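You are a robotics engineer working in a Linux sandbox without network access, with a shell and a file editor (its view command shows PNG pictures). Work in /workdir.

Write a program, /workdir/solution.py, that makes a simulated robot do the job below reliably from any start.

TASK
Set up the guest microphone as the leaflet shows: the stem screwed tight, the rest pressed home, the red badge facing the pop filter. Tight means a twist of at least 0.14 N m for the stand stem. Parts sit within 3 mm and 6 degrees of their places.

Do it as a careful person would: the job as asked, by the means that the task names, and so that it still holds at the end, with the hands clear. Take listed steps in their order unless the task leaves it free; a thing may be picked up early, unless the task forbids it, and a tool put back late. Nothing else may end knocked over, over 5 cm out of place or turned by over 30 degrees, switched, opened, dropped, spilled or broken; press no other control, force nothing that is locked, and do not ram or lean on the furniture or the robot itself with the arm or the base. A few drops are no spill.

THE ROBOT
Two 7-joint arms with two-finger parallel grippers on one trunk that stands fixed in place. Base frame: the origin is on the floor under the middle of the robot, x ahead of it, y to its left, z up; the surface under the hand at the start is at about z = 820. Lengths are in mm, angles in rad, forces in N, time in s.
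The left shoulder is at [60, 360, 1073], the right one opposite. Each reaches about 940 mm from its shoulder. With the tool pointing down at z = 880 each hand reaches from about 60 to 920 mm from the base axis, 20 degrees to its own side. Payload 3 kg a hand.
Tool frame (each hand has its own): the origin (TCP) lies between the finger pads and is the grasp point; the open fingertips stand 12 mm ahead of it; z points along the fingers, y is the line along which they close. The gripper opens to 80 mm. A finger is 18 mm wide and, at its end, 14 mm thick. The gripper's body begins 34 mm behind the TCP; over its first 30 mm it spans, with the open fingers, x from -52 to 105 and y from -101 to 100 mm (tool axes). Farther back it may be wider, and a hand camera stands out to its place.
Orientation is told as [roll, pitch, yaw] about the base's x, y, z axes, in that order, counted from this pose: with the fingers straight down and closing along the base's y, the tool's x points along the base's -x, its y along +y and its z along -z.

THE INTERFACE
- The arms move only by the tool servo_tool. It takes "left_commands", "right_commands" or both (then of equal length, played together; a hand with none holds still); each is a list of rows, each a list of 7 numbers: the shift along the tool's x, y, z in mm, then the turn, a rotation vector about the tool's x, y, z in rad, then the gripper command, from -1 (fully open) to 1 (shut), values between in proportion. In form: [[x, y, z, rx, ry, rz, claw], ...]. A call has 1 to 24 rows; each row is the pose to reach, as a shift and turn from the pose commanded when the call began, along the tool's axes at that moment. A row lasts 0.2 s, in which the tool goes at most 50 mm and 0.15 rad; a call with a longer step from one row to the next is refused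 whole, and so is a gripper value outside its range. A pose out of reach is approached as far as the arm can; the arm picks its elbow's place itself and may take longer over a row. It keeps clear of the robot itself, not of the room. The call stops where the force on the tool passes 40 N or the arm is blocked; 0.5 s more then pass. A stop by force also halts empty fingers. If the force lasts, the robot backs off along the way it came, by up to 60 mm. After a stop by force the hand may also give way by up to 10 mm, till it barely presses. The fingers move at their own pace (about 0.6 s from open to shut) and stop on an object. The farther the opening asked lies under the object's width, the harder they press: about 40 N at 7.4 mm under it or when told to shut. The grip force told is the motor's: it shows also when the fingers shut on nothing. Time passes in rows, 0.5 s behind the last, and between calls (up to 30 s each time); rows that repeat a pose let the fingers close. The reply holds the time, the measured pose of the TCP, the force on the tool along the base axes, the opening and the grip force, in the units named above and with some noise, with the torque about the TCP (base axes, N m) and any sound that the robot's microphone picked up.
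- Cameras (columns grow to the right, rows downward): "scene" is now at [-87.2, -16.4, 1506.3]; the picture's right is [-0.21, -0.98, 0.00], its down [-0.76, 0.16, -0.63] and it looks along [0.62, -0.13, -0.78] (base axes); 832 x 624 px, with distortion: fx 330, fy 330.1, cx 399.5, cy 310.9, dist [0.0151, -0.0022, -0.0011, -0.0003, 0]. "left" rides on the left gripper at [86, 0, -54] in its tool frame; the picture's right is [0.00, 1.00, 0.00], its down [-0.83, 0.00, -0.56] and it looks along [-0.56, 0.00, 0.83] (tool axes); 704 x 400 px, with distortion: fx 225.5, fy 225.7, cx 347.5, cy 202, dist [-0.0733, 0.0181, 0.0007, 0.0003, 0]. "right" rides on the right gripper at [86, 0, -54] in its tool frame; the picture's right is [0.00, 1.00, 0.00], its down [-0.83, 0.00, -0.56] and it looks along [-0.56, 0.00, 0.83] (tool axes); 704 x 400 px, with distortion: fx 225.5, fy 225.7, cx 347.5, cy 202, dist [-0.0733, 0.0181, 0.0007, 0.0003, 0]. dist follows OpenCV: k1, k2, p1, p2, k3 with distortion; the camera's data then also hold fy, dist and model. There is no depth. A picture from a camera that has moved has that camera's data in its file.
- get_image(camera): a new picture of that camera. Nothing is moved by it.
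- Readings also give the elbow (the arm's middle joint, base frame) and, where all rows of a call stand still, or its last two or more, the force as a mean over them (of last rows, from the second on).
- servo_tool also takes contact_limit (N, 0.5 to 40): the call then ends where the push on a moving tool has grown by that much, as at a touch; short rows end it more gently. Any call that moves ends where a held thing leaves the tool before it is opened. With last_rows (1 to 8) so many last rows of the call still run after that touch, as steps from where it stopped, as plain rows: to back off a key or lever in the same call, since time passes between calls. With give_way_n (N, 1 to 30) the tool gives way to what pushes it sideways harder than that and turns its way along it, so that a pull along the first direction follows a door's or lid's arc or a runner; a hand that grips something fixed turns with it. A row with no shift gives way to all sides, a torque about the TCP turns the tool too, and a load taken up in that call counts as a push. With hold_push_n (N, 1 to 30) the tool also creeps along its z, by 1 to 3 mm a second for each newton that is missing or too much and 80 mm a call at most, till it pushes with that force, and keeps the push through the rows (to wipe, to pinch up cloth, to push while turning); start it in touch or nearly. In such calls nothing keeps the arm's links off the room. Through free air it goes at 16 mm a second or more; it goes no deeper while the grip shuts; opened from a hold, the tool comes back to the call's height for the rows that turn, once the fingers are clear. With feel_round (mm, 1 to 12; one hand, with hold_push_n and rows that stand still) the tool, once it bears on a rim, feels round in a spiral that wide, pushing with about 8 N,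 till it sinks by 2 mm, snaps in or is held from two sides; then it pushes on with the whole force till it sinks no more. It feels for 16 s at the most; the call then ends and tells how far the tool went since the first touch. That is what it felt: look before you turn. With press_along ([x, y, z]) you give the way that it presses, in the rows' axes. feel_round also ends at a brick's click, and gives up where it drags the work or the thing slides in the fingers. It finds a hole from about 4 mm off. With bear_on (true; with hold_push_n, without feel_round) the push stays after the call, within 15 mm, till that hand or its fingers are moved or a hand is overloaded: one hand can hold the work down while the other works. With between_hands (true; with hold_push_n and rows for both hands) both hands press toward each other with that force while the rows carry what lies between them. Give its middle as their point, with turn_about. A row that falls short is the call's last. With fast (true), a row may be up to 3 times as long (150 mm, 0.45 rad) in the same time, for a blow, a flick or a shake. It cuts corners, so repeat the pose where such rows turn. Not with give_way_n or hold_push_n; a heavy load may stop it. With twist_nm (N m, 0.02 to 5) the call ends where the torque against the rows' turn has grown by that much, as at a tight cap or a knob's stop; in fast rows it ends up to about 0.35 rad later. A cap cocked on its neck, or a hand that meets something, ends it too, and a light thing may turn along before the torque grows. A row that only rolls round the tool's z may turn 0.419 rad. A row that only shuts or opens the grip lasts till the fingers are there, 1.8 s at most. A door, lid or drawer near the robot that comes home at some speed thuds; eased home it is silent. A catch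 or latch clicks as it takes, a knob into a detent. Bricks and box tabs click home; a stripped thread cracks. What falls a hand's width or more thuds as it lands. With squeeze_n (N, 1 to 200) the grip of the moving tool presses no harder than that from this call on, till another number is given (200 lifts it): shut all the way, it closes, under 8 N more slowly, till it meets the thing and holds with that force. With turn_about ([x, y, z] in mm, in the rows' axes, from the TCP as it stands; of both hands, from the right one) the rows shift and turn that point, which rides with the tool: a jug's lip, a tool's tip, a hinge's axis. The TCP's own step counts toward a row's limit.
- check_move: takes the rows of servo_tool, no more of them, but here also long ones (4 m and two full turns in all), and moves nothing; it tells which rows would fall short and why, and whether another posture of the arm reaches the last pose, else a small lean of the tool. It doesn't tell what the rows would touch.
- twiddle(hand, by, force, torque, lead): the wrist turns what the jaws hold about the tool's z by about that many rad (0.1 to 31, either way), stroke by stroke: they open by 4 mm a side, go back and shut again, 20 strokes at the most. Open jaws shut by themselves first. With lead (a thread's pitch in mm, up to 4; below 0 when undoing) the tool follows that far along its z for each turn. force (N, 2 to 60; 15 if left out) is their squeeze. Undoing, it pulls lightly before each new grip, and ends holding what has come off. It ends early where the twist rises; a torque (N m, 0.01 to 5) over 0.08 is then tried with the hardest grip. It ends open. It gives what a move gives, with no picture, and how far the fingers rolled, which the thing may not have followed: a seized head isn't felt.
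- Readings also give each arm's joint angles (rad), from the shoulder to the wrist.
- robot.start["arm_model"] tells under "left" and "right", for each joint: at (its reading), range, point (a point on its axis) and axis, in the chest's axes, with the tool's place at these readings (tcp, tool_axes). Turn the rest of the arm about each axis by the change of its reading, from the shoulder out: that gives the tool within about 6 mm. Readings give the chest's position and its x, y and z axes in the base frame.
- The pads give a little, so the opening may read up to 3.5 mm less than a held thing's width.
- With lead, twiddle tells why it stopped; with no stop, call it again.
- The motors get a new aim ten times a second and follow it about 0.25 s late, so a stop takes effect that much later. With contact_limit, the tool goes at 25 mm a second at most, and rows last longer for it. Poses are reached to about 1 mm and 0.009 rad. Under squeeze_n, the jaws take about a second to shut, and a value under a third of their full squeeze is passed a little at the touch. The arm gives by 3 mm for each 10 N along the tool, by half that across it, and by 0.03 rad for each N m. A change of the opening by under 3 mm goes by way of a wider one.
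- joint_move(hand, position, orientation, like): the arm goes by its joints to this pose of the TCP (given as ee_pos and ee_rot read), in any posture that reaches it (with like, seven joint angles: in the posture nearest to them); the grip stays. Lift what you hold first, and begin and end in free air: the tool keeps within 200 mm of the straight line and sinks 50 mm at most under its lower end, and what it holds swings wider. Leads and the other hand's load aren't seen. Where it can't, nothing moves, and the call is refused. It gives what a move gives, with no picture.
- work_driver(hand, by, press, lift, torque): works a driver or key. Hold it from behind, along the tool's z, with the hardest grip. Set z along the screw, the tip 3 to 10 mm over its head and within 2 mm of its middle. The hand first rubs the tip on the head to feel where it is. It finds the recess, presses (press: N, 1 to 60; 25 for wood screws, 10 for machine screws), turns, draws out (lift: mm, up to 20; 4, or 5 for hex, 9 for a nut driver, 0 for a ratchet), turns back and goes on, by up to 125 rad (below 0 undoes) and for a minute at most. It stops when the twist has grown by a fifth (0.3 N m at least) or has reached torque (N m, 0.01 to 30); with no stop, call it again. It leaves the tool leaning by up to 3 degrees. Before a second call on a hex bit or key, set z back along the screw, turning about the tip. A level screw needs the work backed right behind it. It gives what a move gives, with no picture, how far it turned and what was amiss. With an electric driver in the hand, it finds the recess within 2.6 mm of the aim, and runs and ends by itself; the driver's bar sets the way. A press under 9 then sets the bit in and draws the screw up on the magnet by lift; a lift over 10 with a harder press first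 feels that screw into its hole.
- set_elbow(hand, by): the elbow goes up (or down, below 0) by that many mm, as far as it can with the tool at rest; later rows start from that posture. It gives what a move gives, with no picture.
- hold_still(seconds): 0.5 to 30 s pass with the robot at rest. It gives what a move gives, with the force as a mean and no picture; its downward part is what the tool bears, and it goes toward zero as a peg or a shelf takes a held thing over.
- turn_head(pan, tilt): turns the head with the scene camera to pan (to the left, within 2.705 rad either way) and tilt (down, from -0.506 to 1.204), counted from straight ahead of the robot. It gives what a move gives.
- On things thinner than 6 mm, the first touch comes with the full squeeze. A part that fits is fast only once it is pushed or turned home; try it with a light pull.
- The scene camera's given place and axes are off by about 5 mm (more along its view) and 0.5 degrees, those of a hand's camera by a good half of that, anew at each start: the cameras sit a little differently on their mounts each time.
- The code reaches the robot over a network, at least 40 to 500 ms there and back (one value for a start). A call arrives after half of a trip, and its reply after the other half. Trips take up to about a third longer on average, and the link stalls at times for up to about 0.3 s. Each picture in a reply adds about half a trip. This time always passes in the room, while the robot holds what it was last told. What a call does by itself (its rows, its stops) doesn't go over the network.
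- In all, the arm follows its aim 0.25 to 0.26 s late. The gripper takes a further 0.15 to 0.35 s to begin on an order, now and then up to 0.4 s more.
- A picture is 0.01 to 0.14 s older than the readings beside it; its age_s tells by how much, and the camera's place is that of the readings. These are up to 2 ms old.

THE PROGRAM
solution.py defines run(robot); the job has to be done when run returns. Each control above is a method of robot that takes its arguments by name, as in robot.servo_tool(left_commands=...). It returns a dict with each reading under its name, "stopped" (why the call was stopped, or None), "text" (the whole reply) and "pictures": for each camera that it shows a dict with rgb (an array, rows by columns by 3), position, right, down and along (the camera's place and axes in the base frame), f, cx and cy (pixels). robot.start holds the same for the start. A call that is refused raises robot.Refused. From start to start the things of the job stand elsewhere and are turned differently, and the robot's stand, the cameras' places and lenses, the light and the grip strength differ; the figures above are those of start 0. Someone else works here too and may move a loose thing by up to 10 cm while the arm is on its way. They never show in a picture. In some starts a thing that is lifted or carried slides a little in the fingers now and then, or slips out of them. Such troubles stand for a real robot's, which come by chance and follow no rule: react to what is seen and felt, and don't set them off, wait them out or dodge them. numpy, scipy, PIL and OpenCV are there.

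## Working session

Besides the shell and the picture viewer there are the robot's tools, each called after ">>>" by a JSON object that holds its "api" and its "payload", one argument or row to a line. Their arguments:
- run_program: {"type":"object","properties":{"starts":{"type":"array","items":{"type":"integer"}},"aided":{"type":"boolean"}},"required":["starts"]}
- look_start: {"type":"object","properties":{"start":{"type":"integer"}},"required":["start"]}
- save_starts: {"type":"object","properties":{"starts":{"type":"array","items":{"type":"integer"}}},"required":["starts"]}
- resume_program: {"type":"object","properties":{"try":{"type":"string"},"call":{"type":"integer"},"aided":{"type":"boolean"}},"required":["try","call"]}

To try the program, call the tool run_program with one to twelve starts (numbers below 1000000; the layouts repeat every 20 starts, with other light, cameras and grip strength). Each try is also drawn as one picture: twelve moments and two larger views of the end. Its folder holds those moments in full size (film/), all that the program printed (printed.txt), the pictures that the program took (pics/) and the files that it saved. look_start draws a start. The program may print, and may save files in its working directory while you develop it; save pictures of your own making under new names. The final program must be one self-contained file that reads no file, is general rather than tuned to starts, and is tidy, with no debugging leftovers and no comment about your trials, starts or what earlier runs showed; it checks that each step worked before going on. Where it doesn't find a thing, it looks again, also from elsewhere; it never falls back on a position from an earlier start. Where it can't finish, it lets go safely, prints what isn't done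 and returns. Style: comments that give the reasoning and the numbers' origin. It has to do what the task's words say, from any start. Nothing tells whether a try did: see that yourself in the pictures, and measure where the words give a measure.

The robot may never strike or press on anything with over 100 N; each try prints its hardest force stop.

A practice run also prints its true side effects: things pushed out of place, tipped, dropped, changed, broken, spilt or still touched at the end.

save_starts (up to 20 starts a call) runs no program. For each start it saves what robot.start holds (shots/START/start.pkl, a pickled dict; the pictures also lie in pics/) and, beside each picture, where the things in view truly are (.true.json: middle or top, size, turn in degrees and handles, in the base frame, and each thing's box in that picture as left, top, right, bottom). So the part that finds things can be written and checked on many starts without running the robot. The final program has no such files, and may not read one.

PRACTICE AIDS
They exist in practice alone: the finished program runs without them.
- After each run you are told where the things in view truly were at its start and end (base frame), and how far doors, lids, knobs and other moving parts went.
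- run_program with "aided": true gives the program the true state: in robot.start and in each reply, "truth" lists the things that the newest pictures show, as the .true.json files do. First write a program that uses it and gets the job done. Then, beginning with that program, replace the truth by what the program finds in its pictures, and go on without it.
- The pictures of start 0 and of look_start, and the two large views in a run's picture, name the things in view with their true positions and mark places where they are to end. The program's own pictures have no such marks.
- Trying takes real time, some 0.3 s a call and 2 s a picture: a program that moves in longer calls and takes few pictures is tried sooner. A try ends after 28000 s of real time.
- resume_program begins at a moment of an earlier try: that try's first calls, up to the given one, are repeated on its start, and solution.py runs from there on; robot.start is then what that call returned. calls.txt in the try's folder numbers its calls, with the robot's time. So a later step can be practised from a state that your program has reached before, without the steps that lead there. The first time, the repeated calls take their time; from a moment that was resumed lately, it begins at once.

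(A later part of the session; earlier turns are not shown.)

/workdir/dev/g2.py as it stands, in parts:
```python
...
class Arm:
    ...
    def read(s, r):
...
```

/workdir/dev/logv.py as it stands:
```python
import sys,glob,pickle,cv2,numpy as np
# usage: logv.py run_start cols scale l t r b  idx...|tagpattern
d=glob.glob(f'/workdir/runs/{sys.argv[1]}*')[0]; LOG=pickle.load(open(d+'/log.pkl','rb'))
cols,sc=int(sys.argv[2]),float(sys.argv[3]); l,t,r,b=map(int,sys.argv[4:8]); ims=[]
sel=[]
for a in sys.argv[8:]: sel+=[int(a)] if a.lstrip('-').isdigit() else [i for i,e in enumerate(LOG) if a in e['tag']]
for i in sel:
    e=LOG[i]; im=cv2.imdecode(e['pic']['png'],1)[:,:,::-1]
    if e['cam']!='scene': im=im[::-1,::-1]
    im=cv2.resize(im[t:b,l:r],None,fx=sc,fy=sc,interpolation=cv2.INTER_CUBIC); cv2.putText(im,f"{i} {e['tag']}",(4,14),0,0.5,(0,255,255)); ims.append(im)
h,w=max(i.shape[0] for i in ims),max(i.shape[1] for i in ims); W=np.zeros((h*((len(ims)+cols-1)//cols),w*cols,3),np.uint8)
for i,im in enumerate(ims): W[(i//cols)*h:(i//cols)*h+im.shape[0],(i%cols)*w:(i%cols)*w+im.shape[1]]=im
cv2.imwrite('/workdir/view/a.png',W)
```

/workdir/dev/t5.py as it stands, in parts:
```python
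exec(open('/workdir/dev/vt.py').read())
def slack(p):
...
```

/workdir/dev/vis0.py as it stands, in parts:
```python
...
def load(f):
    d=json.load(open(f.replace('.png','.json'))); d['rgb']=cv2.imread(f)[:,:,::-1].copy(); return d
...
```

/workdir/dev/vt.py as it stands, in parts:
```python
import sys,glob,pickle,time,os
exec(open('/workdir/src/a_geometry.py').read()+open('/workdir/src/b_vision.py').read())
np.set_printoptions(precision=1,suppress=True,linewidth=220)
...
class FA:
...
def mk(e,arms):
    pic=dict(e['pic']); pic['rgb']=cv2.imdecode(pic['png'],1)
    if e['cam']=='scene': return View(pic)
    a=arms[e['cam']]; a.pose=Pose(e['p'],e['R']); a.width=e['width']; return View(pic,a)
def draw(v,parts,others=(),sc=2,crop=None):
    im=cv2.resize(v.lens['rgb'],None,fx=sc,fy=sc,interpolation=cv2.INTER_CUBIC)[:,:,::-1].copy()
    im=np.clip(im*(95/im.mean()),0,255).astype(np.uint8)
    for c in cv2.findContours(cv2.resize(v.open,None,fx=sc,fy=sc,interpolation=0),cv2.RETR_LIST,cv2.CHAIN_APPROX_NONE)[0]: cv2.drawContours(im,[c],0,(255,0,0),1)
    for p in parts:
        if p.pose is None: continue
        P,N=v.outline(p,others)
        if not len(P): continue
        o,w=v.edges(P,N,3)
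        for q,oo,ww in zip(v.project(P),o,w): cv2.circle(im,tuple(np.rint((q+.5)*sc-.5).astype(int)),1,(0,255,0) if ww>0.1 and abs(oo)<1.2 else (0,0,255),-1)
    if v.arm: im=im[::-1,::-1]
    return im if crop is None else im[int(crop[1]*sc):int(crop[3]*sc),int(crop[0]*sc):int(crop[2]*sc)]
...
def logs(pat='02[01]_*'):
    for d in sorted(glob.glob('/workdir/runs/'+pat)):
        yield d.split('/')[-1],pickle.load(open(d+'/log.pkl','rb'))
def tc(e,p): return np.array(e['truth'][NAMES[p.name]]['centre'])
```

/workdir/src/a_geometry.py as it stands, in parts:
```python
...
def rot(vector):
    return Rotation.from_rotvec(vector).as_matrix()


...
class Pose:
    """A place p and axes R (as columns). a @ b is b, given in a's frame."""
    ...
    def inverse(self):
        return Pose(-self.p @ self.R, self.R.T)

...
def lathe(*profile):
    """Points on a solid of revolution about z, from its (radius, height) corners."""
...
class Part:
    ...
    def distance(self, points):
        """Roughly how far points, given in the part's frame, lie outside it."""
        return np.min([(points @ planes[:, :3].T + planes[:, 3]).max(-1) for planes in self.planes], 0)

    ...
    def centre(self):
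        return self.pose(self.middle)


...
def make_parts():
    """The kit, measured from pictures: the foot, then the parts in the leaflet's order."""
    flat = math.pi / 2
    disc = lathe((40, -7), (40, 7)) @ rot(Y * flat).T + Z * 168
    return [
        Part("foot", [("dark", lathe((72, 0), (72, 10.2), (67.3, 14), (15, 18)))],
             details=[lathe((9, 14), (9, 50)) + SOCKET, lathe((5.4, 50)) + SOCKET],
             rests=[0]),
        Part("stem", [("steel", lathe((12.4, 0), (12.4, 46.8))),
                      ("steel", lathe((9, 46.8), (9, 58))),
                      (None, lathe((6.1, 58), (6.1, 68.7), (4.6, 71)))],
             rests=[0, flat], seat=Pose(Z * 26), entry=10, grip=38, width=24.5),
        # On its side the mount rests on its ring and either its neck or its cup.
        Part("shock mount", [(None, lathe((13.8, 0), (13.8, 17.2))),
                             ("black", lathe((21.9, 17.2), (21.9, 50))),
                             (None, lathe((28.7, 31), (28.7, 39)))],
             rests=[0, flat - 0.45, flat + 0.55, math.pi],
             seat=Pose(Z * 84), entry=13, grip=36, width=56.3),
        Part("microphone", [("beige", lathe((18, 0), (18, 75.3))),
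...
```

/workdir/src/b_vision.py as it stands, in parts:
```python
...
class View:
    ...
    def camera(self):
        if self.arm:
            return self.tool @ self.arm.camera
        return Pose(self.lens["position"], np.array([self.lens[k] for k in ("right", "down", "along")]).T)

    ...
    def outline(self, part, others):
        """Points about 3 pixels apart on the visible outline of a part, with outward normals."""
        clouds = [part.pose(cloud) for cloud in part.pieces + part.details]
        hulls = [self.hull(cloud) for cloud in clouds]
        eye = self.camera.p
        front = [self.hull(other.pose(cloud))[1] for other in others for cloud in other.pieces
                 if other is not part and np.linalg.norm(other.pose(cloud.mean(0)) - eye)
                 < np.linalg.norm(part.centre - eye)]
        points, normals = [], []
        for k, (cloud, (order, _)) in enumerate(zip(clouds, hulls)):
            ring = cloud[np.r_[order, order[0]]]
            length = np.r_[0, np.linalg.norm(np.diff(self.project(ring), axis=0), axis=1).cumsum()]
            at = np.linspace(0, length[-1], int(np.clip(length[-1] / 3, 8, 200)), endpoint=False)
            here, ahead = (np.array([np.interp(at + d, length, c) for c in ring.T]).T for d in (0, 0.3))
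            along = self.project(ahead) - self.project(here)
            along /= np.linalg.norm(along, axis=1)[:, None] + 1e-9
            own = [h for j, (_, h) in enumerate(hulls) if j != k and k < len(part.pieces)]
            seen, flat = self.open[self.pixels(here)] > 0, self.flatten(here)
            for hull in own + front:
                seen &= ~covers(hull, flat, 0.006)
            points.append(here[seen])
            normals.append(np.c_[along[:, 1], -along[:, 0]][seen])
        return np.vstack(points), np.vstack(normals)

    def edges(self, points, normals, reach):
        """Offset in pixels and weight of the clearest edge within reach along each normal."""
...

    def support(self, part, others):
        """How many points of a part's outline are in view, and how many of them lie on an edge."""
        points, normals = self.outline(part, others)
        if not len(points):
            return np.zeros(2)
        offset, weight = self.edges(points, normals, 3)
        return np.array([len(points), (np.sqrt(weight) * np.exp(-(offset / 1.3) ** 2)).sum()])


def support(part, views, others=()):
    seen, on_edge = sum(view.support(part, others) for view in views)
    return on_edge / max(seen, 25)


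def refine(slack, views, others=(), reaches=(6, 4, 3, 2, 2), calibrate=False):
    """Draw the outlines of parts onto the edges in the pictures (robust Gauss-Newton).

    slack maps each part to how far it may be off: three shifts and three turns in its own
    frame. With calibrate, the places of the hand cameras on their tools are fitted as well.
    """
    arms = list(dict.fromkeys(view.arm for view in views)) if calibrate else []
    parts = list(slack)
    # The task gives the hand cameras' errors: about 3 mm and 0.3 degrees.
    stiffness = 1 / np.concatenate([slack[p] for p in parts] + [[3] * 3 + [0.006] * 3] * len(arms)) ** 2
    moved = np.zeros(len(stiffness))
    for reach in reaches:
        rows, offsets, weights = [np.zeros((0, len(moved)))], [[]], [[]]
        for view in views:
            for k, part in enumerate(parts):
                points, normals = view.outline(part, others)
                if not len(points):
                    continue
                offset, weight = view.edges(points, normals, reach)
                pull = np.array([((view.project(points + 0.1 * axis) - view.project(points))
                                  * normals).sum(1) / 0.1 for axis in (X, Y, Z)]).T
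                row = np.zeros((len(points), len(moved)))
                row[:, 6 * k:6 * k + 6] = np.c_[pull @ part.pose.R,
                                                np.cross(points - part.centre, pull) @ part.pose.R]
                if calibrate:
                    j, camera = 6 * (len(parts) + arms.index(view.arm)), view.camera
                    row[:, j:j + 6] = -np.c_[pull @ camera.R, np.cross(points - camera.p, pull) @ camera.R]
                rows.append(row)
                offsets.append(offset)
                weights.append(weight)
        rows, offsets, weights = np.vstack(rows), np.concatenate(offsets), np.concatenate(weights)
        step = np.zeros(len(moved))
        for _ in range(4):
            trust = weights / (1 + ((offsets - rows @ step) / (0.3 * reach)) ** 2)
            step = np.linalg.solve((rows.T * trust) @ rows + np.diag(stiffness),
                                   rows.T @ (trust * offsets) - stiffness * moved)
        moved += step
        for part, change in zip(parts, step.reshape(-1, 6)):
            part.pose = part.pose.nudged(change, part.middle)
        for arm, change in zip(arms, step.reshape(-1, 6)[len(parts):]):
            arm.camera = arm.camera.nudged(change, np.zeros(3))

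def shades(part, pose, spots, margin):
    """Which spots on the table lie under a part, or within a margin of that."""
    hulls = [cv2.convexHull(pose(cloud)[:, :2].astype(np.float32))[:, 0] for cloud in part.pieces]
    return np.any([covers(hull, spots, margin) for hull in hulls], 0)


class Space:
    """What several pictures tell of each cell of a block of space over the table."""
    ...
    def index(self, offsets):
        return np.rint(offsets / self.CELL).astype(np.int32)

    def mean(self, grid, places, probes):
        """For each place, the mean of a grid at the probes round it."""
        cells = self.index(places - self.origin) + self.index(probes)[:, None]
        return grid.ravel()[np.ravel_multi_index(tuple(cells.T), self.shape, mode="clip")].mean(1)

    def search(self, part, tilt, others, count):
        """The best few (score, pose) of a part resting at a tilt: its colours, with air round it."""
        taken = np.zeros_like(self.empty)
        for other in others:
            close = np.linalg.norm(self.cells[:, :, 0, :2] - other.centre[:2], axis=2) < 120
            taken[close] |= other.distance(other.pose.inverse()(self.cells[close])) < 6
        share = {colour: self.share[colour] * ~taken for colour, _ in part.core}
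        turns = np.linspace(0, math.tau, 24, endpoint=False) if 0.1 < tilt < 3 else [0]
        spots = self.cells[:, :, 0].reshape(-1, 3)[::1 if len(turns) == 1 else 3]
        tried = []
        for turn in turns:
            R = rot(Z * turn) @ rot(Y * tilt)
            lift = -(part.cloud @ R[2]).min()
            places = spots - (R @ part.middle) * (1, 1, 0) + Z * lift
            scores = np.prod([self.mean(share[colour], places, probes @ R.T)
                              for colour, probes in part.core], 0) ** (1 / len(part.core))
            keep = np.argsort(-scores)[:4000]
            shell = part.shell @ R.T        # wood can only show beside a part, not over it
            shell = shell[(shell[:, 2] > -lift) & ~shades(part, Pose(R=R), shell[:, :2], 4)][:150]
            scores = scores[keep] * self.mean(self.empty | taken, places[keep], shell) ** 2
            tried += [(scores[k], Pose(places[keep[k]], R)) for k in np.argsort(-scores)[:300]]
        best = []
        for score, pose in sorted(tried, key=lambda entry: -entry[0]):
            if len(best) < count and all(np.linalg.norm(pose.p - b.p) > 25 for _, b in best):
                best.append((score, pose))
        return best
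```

```bash
cd /workdir; grep -h SLIDE runs/02[01]_*/printed.txt | cut -c1-230 | head -40; grep -H -E "LIES|PUT BACK|LOST" runs/02[01]_*/printed.txt | cut -c1-200
```

```text
SLIDE filter after 0.8 s p [406.   79.5 859.9] rel [55.9  0.3  7.7] -> [53.7  0.6 28.4] w 12.1 3.4 g 0.0 filter [460.0, 79.0, 832.0] yaw -90.0 tilt 93 z [820.0, 844.0] None
SLIDE filter after 2.6 s p [404.2  80.6 990.6] rel [56.3 -0.4  8.1] -> [-13.5 -18.1 160.6] w 12.6 0.0 g 31.7 filter [391.0, 99.0, 830.0] yaw -98.0 tilt 90 z [822.0, 838.0] None
SLIDE filter after 3.0 s p [334.4 106.7 990.2] rel [55.5  0.8  8.8] -> [ 48.9  -6.2 163.3] w 12.7 0.1 g 32.0 filter [384.0, 106.0, 827.0] yaw -103.0 tilt 90 z [820.0, 834.0] stopped in row 4 (left hand): the held thing left the to
SLIDE mic after 0.9 s p [ 392.3 -262.9  944.9] rel [ 0.3 -0.2 35.3] -> [ 0.5  0.8 60.9] w 35.7 37.1 g 0.1 mic [392.0, -262.0, 884.0] yaw -102.0 tilt 0 z [820.0, 948.0] None
SLIDE mic after 2.8 s p [ 391.8 -262.   959.4] rel [ 0.5  0.8 60.9] -> [ 0.6 -1.1 75.4] w 37.1 36.6 g 0.0 mic [391.0, -263.0, 884.0] yaw -103.0 tilt 0 z [820.0, 948.0] None
SLIDE mic after 4.0 s p [ 392.8 -263.4  961.9] rel [ 0.6 -1.1 75.4] -> [ 1.7 -2.  77.9] w 36.6 0.0 g 23.8 mic [391.0, -265.0, 884.0] yaw -103.0 tilt 2 z [820.0, 949.0] stopped in row 2 (right hand): the force on the tool changed b
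SLIDE mount after 6.6 s p [520.  -46.3 999.3] rel [ 0.6 -0.3 12.9] -> [ 1.2 -0.1 19.3] w 55.5 55.4 g 35.2 mount [519.0, -47.0, 980.0] yaw 100.0 tilt 0 z [954.0, 1005.0] None
SLIDE filter after 2.3 s p [466.4 167.  990.8] rel [55.7 -0.2  8.4] -> [55.8 -0.1 12.5] w 12.5 12.5 g 36.2 filter [522.0, 171.0, 978.0] yaw -86.0 tilt 93 z [962.0, 995.0] None
SLIDE filter after 0.8 s p [419.1 159.2 861.5] rel [56.4  0.1  8.5] -> [53.6  0.7 29.6] w 12.4 14.1 g 0.0 filter [472.0, 168.0, 832.0] yaw -80.0 tilt 93 z [819.0, 845.0] None
SLIDE filter after 2.0 s p [419.8 160.1 868.3] rel [53.6  0.7 29.6] -> [51.7  1.3 41.5] w 14.1 0.0 g 30.5 filter [471.0, 168.0, 827.0] yaw -80.0 tilt 90 z [820.0, 834.0] stopped in row 1 (left hand): the held thing left the tool; 
SLIDE mount after 3.8 s p [652.7  77.3 998.3] rel [-0.2 -0.4 12.8] -> [-0.3 -0.3 17.3] w 57.1 55.7 g 22.3 mount [653.0, 77.0, 981.0] yaw 103.0 tilt 0 z [956.0, 1006.0] None
SLIDE mount after 7.7 s p [620.  -64.5 961.6] rel [-0.3 -0.3 17.3] -> [ 0.  -0.5 20.6] w 55.7 55.5 g 21.4 mount [620.0, -65.0, 941.0] yaw 106.0 tilt 1 z [915.0, 966.0] None
SLIDE filter after 9.7 s p [507.8 -64.5 928. ] rel [56.6  0.5  7.5] -> [51.   0.3  8.4] w 12.8 12.8 g 26.1 filter [516.0, -65.0, 979.0] yaw -81.0 tilt 0 z [875.0, 1083.0] None
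SLIDE stem after 1.1 s p [ 688.8 -174.   885.7] rel [-0.5 -0.3  5.8] -> [ 0.1  2.1 28.7] w 23.8 16.7 g 15.4 stem [688.0, -172.0, 857.0] yaw 124.0 tilt 6 z [820.0, 894.0] None
SLIDE mic after 3.7 s p [ 529.3 -186.8 1063.6] rel [-0.9 -0.1 35.5] -> [ -7.3  -0.8 179.6] w 35.6 0.0 g 33.2 mic [537.0, -184.0, 884.0] yaw -78.0 tilt 0 z [820.0, 948.0] stopped in row 4 (right hand): the held thing left the tool;
runs/021_start100/printed.txt:LOST filter left t=275.5 [406.   79.5 859.9] rpy [ -0.2   0.5 180. ] w 3.4 g 0.0 F [ 0.  -0.4 -0.3] Tz -0.01 | 
runs/021_start100/printed.txt:LIES filter [460.0, 79.0, 827.0] yaw -90.0 tilt 90 z [820.0, 834.0]
runs/021_start100/printed.txt:LOST filter left t=297.8 [404.2  80.6 990.6] rpy [ -0.1   0.1 180. ] w 0.0 g 31.7 F [-0.3 -0.2 -0.9] Tz -0.02 | heard: thud
runs/021_start100/printed.txt:LIES filter [391.0, 99.0, 827.0] yaw -98.0 tilt 90 z [820.0, 834.0]
runs/021_start100/printed.txt:LOST filter left t=319.9 [334.4 106.7 990.2] rpy [  0.    0.1 172. ] w 0.1 g 32.0 F [ 0.6 -0.9  0.4] Tz 0.0 | stopped in row 4 (left hand): the held thing left the tool; 
runs/021_start100/printed.txt:LIES filter [384.0, 106.0, 827.0] yaw -103.0 tilt 90 z [820.0, 834.0]
runs/021_start101/printed.txt:LOST mic right t=223.8 [ 392.8 -263.4  961.9] rpy [  0.1  -0.2 -10.2] w 0.0 g 23.8 F [-0.1 -0.3  0.2] Tz -0.03 | stopped in row 2 (right hand): the force on the tool chan
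runs/021_start110/printed.txt:LOST filter left t=280.2 [419.8 160.1 868.3] rpy [  -0.2    0.2 -170. ] w 0.0 g 30.5 F [0.2 0.8 0.9] Tz -0.01 | stopped in row 1 (left hand): the held thing left the tool
runs/021_start117/printed.txt:PUT BACK stem [686.0, -170.0, 855.0] yaw 124.0 tilt 0 z [820.0, 891.0]
runs/021_start117/printed.txt:LOST mic right t=167.8 [ 529.3 -186.8 1063.6] rpy [ 0.4 -0.3 16.6] w 0.0 g 33.2 F [ 0.4 -0.5 -0.1] Tz 0.04 | stops so far: 1, the hardest at 40 N stopped in row 4 (right 
runs/021_start117/printed.txt:LIES mic [537.0, -184.0, 884.0] yaw -78.0 tilt 0 z [820.0, 948.0]
```

```bash
cd /workdir; python3 - <<'E'
s=open('src/b_vision.py').read()
# per-piece support
s=s.replace('''        points, normals = [], []
        for k, (cloud''','''        points, normals, owners = [], [], []
        for k, (cloud''')
s=s.replace('''[seen])
        return np.vstack(points), np.vstack(normals)
''','''[seen])
            owners += [k] * seen.sum()
        return np.vstack(points), np.vstack(normals), np.array(owners, int)
''')
old=s[s.index('    def support(self, part, others):'):s.index('def refine(')]
new='''
def support(part, views, others=()):
    """The share of a part's outline that lies on edges, as a geometric mean over its pieces."""
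    tally = np.zeros((2, len(part.pieces + part.details)))
    for view in views:
        points, normals, owners = view.outline(part, others)
        if len(points):
            offset, weight = view.edges(points, normals, 3)
            np.add.at(tally[0], owners, 1)
            np.add.at(tally[1], owners, np.sqrt(weight) * np.exp(-(offset / 1.3) ** 2))
    seen, on_edge = tally
    if seen.sum() < 20:
        return 0.0
    return math.exp(np.average(np.log((on_edge + 0.5) / (seen + 2)), weights=np.sqrt(seen)))


'''
s=s.replace(old,new).replace("points, normals = view.outline(part, others)\n                if not","points, normals, _ = view.outline(part, others)\n                if not")
open('src/b_vision.py','w').write(s)
s=open('dev/vt.py').read()
s=s.replace('P,N=v.outline','P,N,_=v.outline')
open('dev/vt.py','w').write(s)
E
cat > dev/t6.py <<'E'
exec(open('/workdir/dev/vt.py').read())
def slack(p):
    if p.name=='pop filter': return np.array([0.1,8,8,0.15,0.002,0.002])
    return np.array([8,8,0.1,.002,.002,.2 if p.name=='foot' else .002])
CAL={}
for name,LOG in logs():
    parts=make_parts(); foot=parts[0]
    arms=dict(left=FA(),right=FA()); t0=time.time(); line=name[9:]
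    V=[mk(e,arms) for e in LOG if e['tag']=='survey']
    if len(V)<6: continue
    F=tc(LOG[0],foot); S=Space(V,F[:2]-(190,340),F[:2]+(170,420),144); done=[]
    for p in [parts[i] for i in (0,4,2,3,5,1)]:
        line+='  %s:'%p.name[-4:]; C=[]
        for k,(sc,pose) in enumerate(S.search(p,p.rests[0],done,14)):
            p.pose=pose if p is not foot else Pose(pose.p,rot(Z*math.pi)); refine({p:slack(p)},V,done,(6,4,3),calibrate=p is foot); su=support(p,V,done); C.append((su,sc,k,p.pose))
            if p is foot: break
        C.sort(key=lambda c:-c[0]); 
        for c in C[1::-1]: p.pose=c[3]; line+=' %d/%d/%d#%d'%(np.linalg.norm((p.centre-tc(LOG[0],p))[:2]),c[1]*100,c[0]*100,c[2])
        done.append(p)
        if p is foot: refine({p:slack(p)},V,done,calibrate=True)
    refine({p:slack(p) for p in done},V,done,(4,3,2,2),calibrate=True)
    print(line,'%.1fs'%(time.time()-t0))
    CAL[name]=({k:(a.camera.p,a.camera.R) for k,a in arms.items()},[(p.pose.p,p.pose.R) for p in parts])
pickle.dump(CAL,open('/workdir/dev/cal.pkl','wb'))
E
python3 dev/t6.py
```

```text
102  foot: 0/98/84#0  hood: 16/38/26#2 0/90/82#0  ount: 22/41/28#1 0/95/82#0  hone: 610/56/37#2 0/67/80#0  lter: 75/55/51#2 0/93/58#0  stem: 381/64/33#3 0/71/73#1 11.9s
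107  foot: 0/94/81#0  hood: 54/21/22#6 0/86/82#0  ount: 33/29/29#3 0/87/90#0  hone: 567/62/30#1 0/90/74#0  lter: 110/64/43#1 0/89/63#0  stem: 288/56/29#7 1/69/71#0 10.8s
114  foot: 0/98/76#0  hood: 0/41/72#3 0/88/74#0  ount: 16/42/38#1 0/90/84#0  hone: 550/55/27#6 0/83/59#0  lter: 79/53/40#4 0/90/59#0  stem: 11/52/38#4 1/80/50#0 11.5s
118  foot: 0/98/80#0  hood: 28/36/19#3 0/93/87#0  ount: 92/32/32#4 0/91/82#0  hone: 626/57/31#1 656/63/34#0  lter: 15/45/35#3 0/73/60#0  stem: 404/70/35#1 0/70/69#0 10.6s
100  foot: 0/98/82#0  hood: 21/19/27#5 0/79/70#0  ount: 96/36/37#3 1/94/86#0  hone: 554/51/42#4 3/83/43#0  lter: 89/38/41#8 0/89/59#0  stem: 514/73/33#1 0/76/71#0 9.8s
101  foot: 0/97/80#0  hood: 0/16/85#5 0/58/85#0  ount: 24/29/32#3 0/89/76#0  hone: 641/63/26#2 0/75/65#0  lter: 19/48/38#2 0/89/62#0  stem: 370/57/30#8 0/78/71#1 11.7s
104  foot: 0/97/84#0  hood: 28/37/28#2 0/96/87#0  ount: 21/40/32#2 0/95/85#0  hone: 533/52/35#4 1/67/69#0  lter: 78/57/54#2 0/89/67#0  stem: 304/55/31#4 336/72/39#0 11.8s
105  foot: 0/97/80#0  hood: 20/38/17#2 0/93/83#0  ount: 23/32/32#2 0/91/81#0  hone: 26/55/24#3 0/74/71#0  lter: 4/43/53#8 0/81/62#0  stem: 167/71/34#3 0/85/72#0 11.1s
108  foot: 0/97/84#0  hood: 10/40/24#2 0/88/82#0  ount: 100/39/36#2 0/75/86#0  hone: 649/51/30#5 3/47/43#11  lter: 113/76/46#0 0/64/59#1  stem: 508/52/28#9 0/79/70#0 11.7s
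110  foot: 0/96/79#0  hood: 20/37/22#3 1/94/81#0  ount: 105/33/28#3 0/94/79#0  hone: 621/62/27#1 4/68/35#0  lter: 81/73/37#0 1/69/64#1  stem: 330/66/31#4 0/74/72#0 10.9s
111  foot: 0/94/79#0  hood: 26/41/20#2 0/94/82#0  ount: 422/29/20#4 0/68/83#0  hone: 303/57/28#2 0/83/68#0  lter: 110/73/40#1 0/81/59#0  stem: 379/53/30#8 0/74/69#0 10.5s
112  foot: 0/93/80#0  hood: 14/45/24#1 0/92/89#0  ount: 100/39/31#3 0/93/85#0  hone: 327/53/32#3 0/81/72#0  lter: 21/44/36#8 0/85/62#0  stem: 425/68/26#1 0/80/66#0 11.2s
113  foot: 0/98/73#0  hood: 82/20/25#6 0/79/60#0  ount: 43/28/24#3 2/92/63#0  hone: 609/51/24#3 2/56/55#2  lter: 19/41/33#5 0/96/58#0  stem: 517/60/29#3 0/81/51#0 12.1s
115  foot: 0/95/81#0  hood: 12/34/22#3 0/76/71#0  ount: 109/38/35#2 0/86/84#0  hone: 524/54/28#4 0/91/69#0  lter: 50/73/29#1 0/77/63#0  stem: 367/59/33#5 0/72/69#0 11.3s
117  foot: 0/97/81#0  hood: 20/42/27#2 0/88/87#0  ount: 33/29/28#4 0/94/83#0  hone: 27/46/30#2 0/84/63#0  lter: 88/45/45#4 1/85/60#0  stem: 308/29/33#11 1/66/69#1 11.8s
```

```bash
cd /workdir; python3 dev/logv.py 020_start118 3 0.66 0 0 704 400 survey; cp view/a.png view/b.png;  python3 dev/logv.py 021_start104 3 0.66 0 0 704 400 survey; python3 -c "
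import cv2,numpy as np
cv2.imwrite('view/a.png',np.vstack([cv2.imread('view/b.png'),cv2.imread('view/a.png')]))
import pickle
for n in('020_start118','021_start104'):
    L=pickle.load(open('runs/'+n+'/log.pkl','rb')); print({k:v['centre'] for k,v in L[6]['truth'].items()})
"
```

```text
{'guest microphone': [624.0, -352.0, 884.0], 'stand stem': [465.0, 20.0, 855.0], 'shock mount': [631.0, 9.0, 845.0], 'foam hood': [532.0, -241.0, 851.0], 'pop filter': [553.0, 108.0, 827.0], 'water jug': [730.0, 280.0, 925.0], 'teaspoon': [520.0, 270.0, 827.0], 'spray bottle trigger': [322.0, -595.0, 1045.0], 'mug': [530.0, 370.0, 867.0], 'tumbler': [800.0, 50.0, 1368.0], 'microphone foot': [570.0, -115.0, 845.0], 'spray bottle': [285.0, -595.0, 955.0], 'leaflet': [797.0, -159.0, 953.0], 'script sheet': [555.0, -670.0, 820.0], 'kettle switch': [663.0, 563.0, 858.0], 'succulent': [810.0, -180.0, 1374.0], 'cards drawer': [563.0, -86.0, 691.0], 'on air switch': [908.0, -465.0, 1120.0]}
{'guest microphone': [669.0, -214.0, 884.0], 'stand stem': [552.0, 78.0, 855.0], 'shock mount': [636.0, 71.0, 845.0], 'foam hood': [546.0, -193.0, 851.0], 'pop filter': [598.0, 183.0, 827.0], 'microphone foot': [620.0, -65.0, 845.0], 'leaflet': [847.0, -68.0, 953.0], 'teaspoon': [570.0, 320.0, 827.0], 'mug': [580.0, 420.0, 867.0], 'water jug': [780.0, 330.0, 925.0], 'tumbler': [850.0, 100.0, 1368.0], 'succulent': [860.0, -130.0, 1374.0], 'spray bottle trigger': [372.0, -545.0, 1045.0], 'cards drawer': [613.0, -36.0, 691.0], 'script sheet': [605.0, -620.0, 820.0], 'spray bottle': [335.0, -545.0, 955.0], 'coaster': [455.0, -675.0, 823.0], 'on air switch': [958.0, -415.0, 1120.0]}
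```

View /workdir/view/a.png

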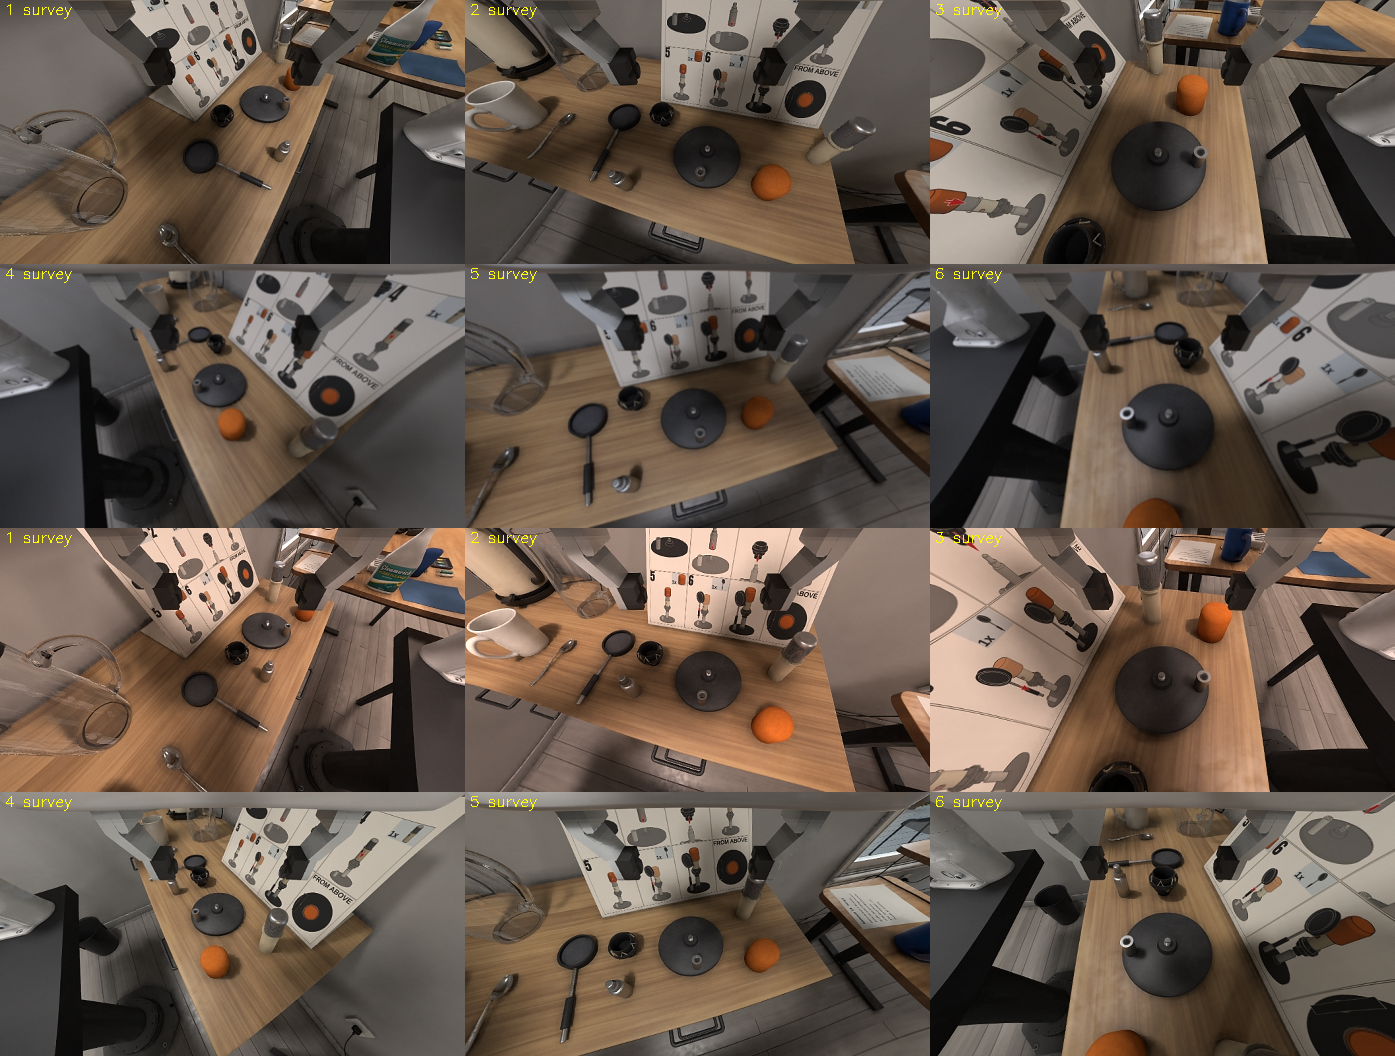

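```bash
cd /workdir; cat > dev/t7.py <<'E'
exec(open('/workdir/dev/vt.py').read())
CAL=pickle.load(open('/workdir/dev/cal.pkl','rb'))
def search(self, part, tilt, others, count, near, H, sig, cores):
        taken = np.zeros_like(self.empty)
        for other in others:
            close = np.linalg.norm(self.cells[:, :, 0, :2] - other.centre[:2], axis=2) < 120
            taken[close] |= other.distance(other.pose.inverse()(self.cells[close])) < 6
        share = {colour: self.share[colour] * ~taken for colour, _ in cores}
        spots = self.cells[:, :, 0].reshape(-1, 3)
        R=np.eye(3); places=spots
        scores = np.prod([self.mean(share[colour], places, probes) for colour, probes in cores], 0) ** (1 / len(cores))
        shell = part.shell; shell = shell[(shell[:, 2] > 0)&(shell[:,2]<H) & ~shades(part, Pose(R=R), shell[:, :2], 4)][:150]
        scores = scores* self.mean(self.empty | taken, places, shell) ** 2*np.exp(-(np.linalg.norm(spots[:,:2]-near[:2],axis=1)/sig)**2/2)
        best=[]
        for k in np.argsort(-scores)[:3000]:
            if len(best) < count and all(np.linalg.norm(places[k] - b) > 30 for _, b in best): best.append((scores[k],places[k]))
        return best
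from collections import defaultdict
RES=defaultdict(list)
for name,LOG in logs():
    if name not in CAL: continue
    parts=make_parts(); foot=parts[0]; arms=dict(left=FA(),right=FA())
    for k in arms: arms[k].camera=Pose(*CAL[name][0][k])
    for p,q in zip(parts,CAL[name][1]): p.pose=Pose(*q)
    V0=[mk(e,arms) for e in LOG if e['tag']=='survey']; F=tc(LOG[0],foot)
    for vn,V in(('all',V0),('right',V0[3:])):
      S=Space(V,F[:2]-(190,340),F[:2]+(170,420),144)
      for p,done in((parts[3],[parts[i] for i in(0,2,4)]),(parts[1],[parts[i] for i in(0,2,4,5)])):
        T=tc(LOG[0],p)
        if p.name=='stem':
            m=parts[3]; m.pose=Pose([*tc(LOG[0],m)[:2],820]); done=done+[m]
            rg=np.random.default_rng(0); up=np.c_[rg.uniform(-5,5,(50,2)),rg.uniform(40,66,50)]
            CO=dict(both=p.core,up=[('steel',up)])
        else: CO=dict(both=p.core)
        for cn,cores in CO.items():
          for H in(20,50,200):
            for sig in(400,9999):
                b=search(S,p,0,done,20,F,H,sig,cores); r=[k for k,(s,q) in enumerate(b) if np.linalg.norm((q-T)[:2])<14]
                RES[vn,p.name,cn,H,sig].append('%d(%d)'%(r[0],np.linalg.norm((b[r[0]][1]-T)[:2])) if r else 'X')
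for k,v in RES.items(): print(*k,' '.join(v))
E
python3 dev/t7.py
```

```text
all microphone both 20 400 0(5) 0(6) 0(9) 0(12) 0(10) 0(8) 0(7) 0(6) 1(5) 0(2) 0(7) 0(7) 0(5) 0(8) 0(6)
all microphone both 20 9999 1(5) 0(6) 0(9) 0(12) 0(10) 1(8) 0(7) 0(6) 5(5) 0(2) 0(7) 0(7) 0(5) 0(5) 0(6)
all microphone both 50 400 0(5) 0(7) 0(9) 0(12) 0(10) 0(4) 0(7) 0(4) 0(1) 0(8) 0(7) 0(10) 0(9) 0(3) 0(4)
all microphone both 50 9999 1(5) 0(6) 0(9) 1(12) 0(10) 1(4) 0(7) 0(4) 3(1) 0(8) 0(7) 0(10) 0(9) 0(5) 0(4)
all microphone both 200 400 0(7) 0(2) 0(7) 2(13) 0(10) 0(4) 0(7) 0(4) 3(3) 0(2) 0(7) 0(7) 0(13) 0(3) 0(9)
all microphone both 200 9999 0(7) 0(4) 0(7) 4(13) 0(10) 0(4) 0(7) 0(4) 6(3) 0(2) 0(7) 0(7) 0(13) 0(3) 0(9)
all stem both 20 400 1(6) 2(9) 2(2) 1(5) 0(6) 0(4) 1(5) 0(5) 0(3) 0(3) 0(4) 0(6) 0(1) 0(5) 0(3)
all stem both 20 9999 1(6) 0(9) 0(6) 2(5) 0(6) 1(4) 3(5) 0(5) 1(3) 2(3) 0(4) 1(6) 1(1) 2(5) 0(3)
all stem both 50 400 0(4) 1(5) 0(2) 0(5) 0(6) 0(4) 1(3) 0(5) 0(3) 0(3) 0(4) 0(2) 0(1) 0(5) 0(3)
all stem both 50 9999 0(4) 2(5) 0(2) 0(5) 0(6) 0(4) 3(3) 0(5) 0(3) 0(3) 0(4) 0(2) 0(1) 1(5) 0(3)
all stem both 200 400 0(4) 1(5) 0(2) 0(5) 0(2) 0(4) 1(2) 0(5) 0(3) 0(2) 0(4) 0(2) 0(1) 0(5) 0(3)
all stem both 200 9999 0(4) 1(5) 0(2) 0(5) 0(2) 0(4) 2(2) 0(5) 0(3) 1(2) 0(4) 0(2) 0(1) 1(5) 0(3)
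all stem up 20 400 4(10) 2(5) 9(2) 1(3) 1(2) 2(5) 1(6) 0(4) 1(5) 0(5) 0(4) 0(2) 0(7) 2(3) 0(5)
all stem up 20 9999 4(10) 0(5) 0(6) 0(3) 0(2) 0(5) 1(6) 0(4) 0(5) 0(5) 0(4) 0(2) 0(1) 0(3) 0(5)
all stem up 50 400 1(2) 0(5) 0(2) 0(1) 0(2) 0(1) 0(6) 0(4) 0(3) 0(2) 0(4) 0(2) 0(1) 0(3) 0(1)
all stem up 50 9999 1(2) 0(5) 0(2) 0(1) 0(2) 0(1) 0(6) 0(4) 1(3) 0(2) 0(4) 0(2) 0(1) 0(3) 0(1)
all stem up 200 400 1(2) 0(5) 0(2) 0(1) 0(2) 0(3) 0(6) 0(4) 0(3) 0(5) 0(4) 0(2) 0(1) 0(2) 0(1)
all stem up 200 9999 1(2) 0(5) 0(2) 0(1) 0(2) 0(3) 0(6) 0(4) 1(3) 0(5) 0(4) 0(2) 0(1) 0(2) 0(1)
right microphone both 20 400 0(7) 0(6) 0(2) 0(5) 0(8) 0(8) 0(7) X 3(5) 0(10) 0(7) 0(2) 0(5) 0(5) 0(6)
right microphone both 20 9999 0(7) 0(6) 0(2) 0(5) 0(8) 0(8) 0(7) X 4(5) 0(10) 0(7) 0(2) 0(5) 0(5) 0(6)
right microphone both 50 400 0(5) 0(6) 0(2) 0(8) 0(10) 0(12) 0(7) X 2(5) 0(2) 0(7) 0(10) 0(9) 0(5) 0(6)
right microphone both 50 9999 0(7) 0(6) 0(2) 0(8) 0(10) 0(12) 0(7) X 2(5) 0(2) 0(7) 0(10) 0(9) 0(5) 0(5)
right microphone both 200 400 0(7) 0(4) 0(6) X 0(10) 0(4) 1(7) X 8(3) 0(2) 0(7) 0(4) X 0(3) 0(5)
right microphone both 200 9999 0(7) 0(4) 0(6) X 0(10) 0(4) 0(7) X 4(3) 0(2) 0(7) 0(4) X 0(3) 0(5)
right stem both 20 400 1(6) 8(9) X 10(5) 0(6) 2(4) 5(5) 0(8) 0(6) 6(7) 5(4) 1(2) 0(1) 10(3) 5(5)
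right stem both 20 9999 2(6) 7(9) X 13(5) 1(6) 0(4) 3(5) 0(8) 0(4) 2(7) 3(4) 1(2) 0(1) 12(3) 2(5)
right stem both 50 400 1(4) 1(5) 6(10) 2(5) 1(6) 0(4) 0(5) 0(5) 0(1) 1(3) 0(4) 0(2) 0(1) 0(5) 1(5)
right stem both 50 9999 1(4) 1(5) 2(10) 5(5) 0(6) 0(4) 0(5) 0(5) 0(5) 1(3) 0(4) 1(2) 0(1) 0(5) 1(5)
right stem both 200 400 1(4) 1(5) 8(10) 0(5) 1(2) 0(4) 0(5) 0(5) 0(1) 1(3) 0(4) 0(2) 0(1) 0(3) 1(5)
right stem both 200 9999 1(4) 1(5) 2(10) 4(5) 0(2) 0(4) 0(5) 0(5) 0(5) 1(3) 0(4) 1(2) 0(1) 0(2) 1(5)
right stem up 20 400 3(4) 3(1) X 15(12) 2(2) 5(9) 4(7) 4(4) 4(1) 3(5) 4(8) 1(2) 3(1) 9(12) 3(5)
right stem up 20 9999 2(4) 3(1) X 19(12) 1(2) 4(9) 2(7) 3(4) 3(1) 5(5) 4(8) 1(2) 2(1) 9(12) 1(5)
right stem up 50 400 0(2) 0(1) 18(10) 5(12) 0(6) 0(4) 0(3) 0(4) 0(1) 1(3) 1(8) 0(2) 0(1) 0(12) 0(1)
right stem up 50 9999 1(2) 0(1) X 6(8) 0(6) 0(4) 0(3) 0(4) 0(1) 1(3) 2(8) 0(2) 0(1) 2(12) 1(1)
right stem up 200 400 1(4) 0(1) 10(10) 1(8) 0(2) 0(5) 0(7) 0(4) 0(1) 1(3) 0(8) 0(2) 0(1) 0(9) 0(1)
right stem up 200 9999 1(4) 0(1) 1(7) 4(8) 0(2) 0(5) 0(7) 0(4) 0(1) 1(3) 0(8) 0(2) 0(1) 0(9) 1(1)
```

```bash
cd /workdir; python3 - <<'E'
s=open('src/b_vision.py').read()
s=s.replace('''            shell = part.shell @ R.T        # wood can only show beside a part, not over it
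            shell = shell[(shell[:, 2] > -lift) & ~shades(part, Pose(R=R), shell[:, :2], 4)][:150]
            scores = scores[keep] * self.mean(self.empty | taken, places[keep], shell) ** 2
''','''            shell = part.shell @ R.T        # wood can only show low down and beside a part
            shell = shell[(np.abs(shell[:, 2] + lift - 25) < 25) & ~shades(part, Pose(R=R), shell[:, :2], 4)]
            scores = scores[keep] * self.mean(self.empty | taken, places[keep], shell[:150]) ** 2
''')
s=s.replace('''                              for colour, probes in part.core], 0) ** (1 / len(part.core))
''','''                              for colour, probes in part.core], 0) ** (1 / len(part.core)) * likely
''')
s=s.replace('''        tried = []
''','''        likely = np.exp(-((spots - spots.mean(0)) ** 2).sum(1) / 600 ** 2)     # the middle goes first
        tried = []
''')
s=s.replace("b.p) > 25 for","b.p) > 30 for")
s=s.replace('''                offset, weight = view.edges(points, normals, reach)
''','''                span = round(np.clip(reach * view.lens["f"] / np.linalg.norm(part.centre - view.camera.p), 2, 20))
                offset, weight = view.edges(points, normals, span)
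''')
s=s.replace("rows, offsets, weights = [np.zeros((0, len(moved)))], [[]], [[]]","rows, found = [np.zeros((0, len(moved)))], [np.zeros((0, 3))]")
s=s.replace('''                offsets.append(offset)
                weights.append(weight)
        rows, offsets, weights = np.vstack(rows), np.concatenate(offsets), np.concatenate(weights)
''','''                found.append(np.c_[offset, weight, 0 * offset + span])
        rows, (offsets, weights, spans) = np.vstack(rows), np.vstack(found).T
''')
s=s.replace("/ (0.3 * reach)) ** 2)","/ (0.3 * spans)) ** 2)").replace("reaches=(6, 4, 3, 2, 2)","reaches=(12, 8, 5, 3, 2, 1)")
open('src/b_vision.py','w').write(s)
s=open('src/a_geometry.py').read()
s=s.replace('''[("steel", lathe((12.4, 0), (12.4, 46.8))),''','''[(None, lathe((12.4, 0), (12.4, 46.8))),''').replace('''(None, lathe((6.1, 58)''','''("steel", lathe((6.1, 58)''')
open('src/a_geometry.py','w').write(s)
E
cat > dev/t6.py <<'E'
exec(open('/workdir/dev/vt.py').read())
def slack(p):
    if p.name=='pop filter': return np.array([0.1,8,8,0.15,0.002,0.002])
    return np.array([8,8,0.1,.002,.002,.2 if p.name=='foot' else .002])
CAL={}
for name,LOG in logs():
    parts=make_parts(); foot=parts[0]
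    arms=dict(left=FA(),right=FA()); t0=time.time(); line=name[9:]
    V=[mk(e,arms) for e in LOG if e['tag']=='survey']
    if len(V)<6: continue
    F=tc(LOG[0],foot); foot.pose=Pose([F[0]+8,F[1]-8,820],rot(Z*math.pi)); refine({foot:slack(foot)},V,calibrate=True)
    S=Space(V,F[:2]-(190,340),F[:2]+(170,420),144); done=[foot]
    for p in [parts[i] for i in (4,2,3,5,1)]:
        line+='  %s:'%p.name[-4:]; C=[]
        for k,(sc,pose) in enumerate(S.search(p,p.rests[0],done,5)):
            p.pose=pose; refine({p:slack(p)},V,done); su=support(p,V,done); C.append((su,sc,k,p.pose))
        C.sort(key=lambda c:-c[0]); 
        for c in C[1::-1]: p.pose=c[3]; line+=' %d/%d/%d#%d'%(np.linalg.norm((p.centre-tc(LOG[0],p))[:2]),c[1]*100,c[0]*100,c[2])
        done.append(p)
    refine({p:slack(p) for p in done},V,done,(4,2,1,1),calibrate=True)
    print(line,'%.1fs'%(time.time()-t0),'max %.1f'%max(np.linalg.norm((p.centre-tc(LOG[0],p))[:2]) for p in parts))
    CAL[name]=({k:(a.camera.p,a.camera.R) for k,a in arms.items()},[(p.pose.p,p.pose.R) for p in parts])
pickle.dump(CAL,open('/workdir/dev/cal.pkl','wb'))
E
python3 dev/t6.py
```

```text
102  hood: 15/33/27#1 0/81/83#0  ount: 36/30/30#2 0/92/83#0  hone: 591/43/33#4 0/70/81#0  lter: 75/44/51#2 0/81/63#0  stem: 335/65/26#3 0/85/75#1 4.7s max 0.8
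107  hood: 75/20/21#4 0/79/82#0  ount: 90/23/25#3 0/87/89#0  hone: 570/46/28#4 0/85/75#0  lter: 110/59/43#1 0/79/65#0  stem: 245/79/25#1 1/93/72#0 4.8s max 1.1
114  hood: 21/30/18#2 0/77/78#0  ount: 27/25/38#2 0/90/85#0  hone: 579/48/28#3 0/86/61#0  lter: 79/43/43#4 0/82/59#0  stem: 487/63/27#3 0/77/58#0 4.7s max 1.4
118  hood: 31/32/20#1 0/85/88#0  ount: 91/30/35#2 0/89/82#0  hone: 656/52/31#1 0/65/66#0  lter: 106/49/43#2 0/68/60#0  stem: 171/67/23#3 0/94/73#0 4.8s max 1.1
100  hood: 27/13/29#4 0/64/70#0  ount: 97/32/40#2 1/92/84#0  hone: 573/46/25#2 1/81/76#0  lter: 101/68/39#1 0/83/63#0  stem: 220/64/17#3 0/93/71#0 4.5s max 1.2
101  hood: 38/11/22#4 0/46/85#0  ount: 401/24/20#3 0/79/77#0  hone: 642/45/23#3 0/65/64#0  lter: 19/38/38#3 1/82/62#0  stem: 307/77/34#1 0/94/71#0 5.1s max 1.2
104  hood: 25/34/25#1 0/86/87#0  ount: 32/35/36#2 0/94/85#0  hone: 569/51/36#2 0/79/74#0  lter: 78/46/55#2 0/83/66#0  stem: 181/70/26#2 0/88/76#0 5.5s max 0.8
105  hood: 20/29/18#3 0/86/81#0  ount: 106/22/32#3 0/90/80#0  hone: 136/52/19#3 0/80/72#0  lter: 56/46/38#3 0/74/65#0  stem: 160/90/36#1 0/95/72#0 5.8s max 0.7
108  hood: 32/26/20#3 0/78/82#0  ount: 115/33/33#1 0/77/86#0  hone: 666/54/25#0 0/54/60#1  lter: 113/67/46#0 1/58/61#1  stem: 275/63/27#4 0/93/70#0 5.3s max 1.4
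110  hood: 31/32/18#1 0/86/85#0  ount: 101/29/31#2 0/90/83#0  hone: 595/43/24#3 0/72/72#0  lter: 88/49/37#2 1/66/61#1  stem: 275/89/34#1 0/98/70#0 5.8s max 1.1
111  hood: 19/30/26#3 0/82/83#0  ount: 427/22/23#3 0/69/81#0  hone: 309/47/24#3 0/91/69#0  lter: 110/65/40#1 0/77/65#0  stem: 139/72/26#3 1/93/68#0 5.7s max 1.0
112  hood: 25/30/21#1 0/79/89#0  ount: 99/32/32#2 0/96/85#0  hone: 360/46/27#3 0/89/72#0  lter: 81/67/35#1 0/84/63#0  stem: 135/75/24#2 0/97/67#0 5.8s max 0.7
113  hood: 32/25/16#2 0/74/64#0  ount: 33/29/22#2 0/93/71#0  hone: 619/50/28#1 1/74/58#0  lter: 89/53/34#1 0/84/61#0  stem: 151/71/24#2 0/92/54#0 5.7s max 0.7
115  hood: 0/31/74#1 0/64/75#0  ount: 109/33/35#1 0/88/85#0  hone: 574/53/25#1 0/86/72#0  lter: 64/55/32#2 0/75/62#0  stem: 308/65/23#2 0/93/71#0 5.8s max 1.2
117  hood: 19/29/31#3 0/80/86#0  ount: 119/21/26#4 0/94/82#0  hone: 172/46/25#4 0/85/64#0  lter: 68/44/34#2 1/81/60#0  stem: 152/68/21#3 1/90/68#0 5.8s max 1.7
```

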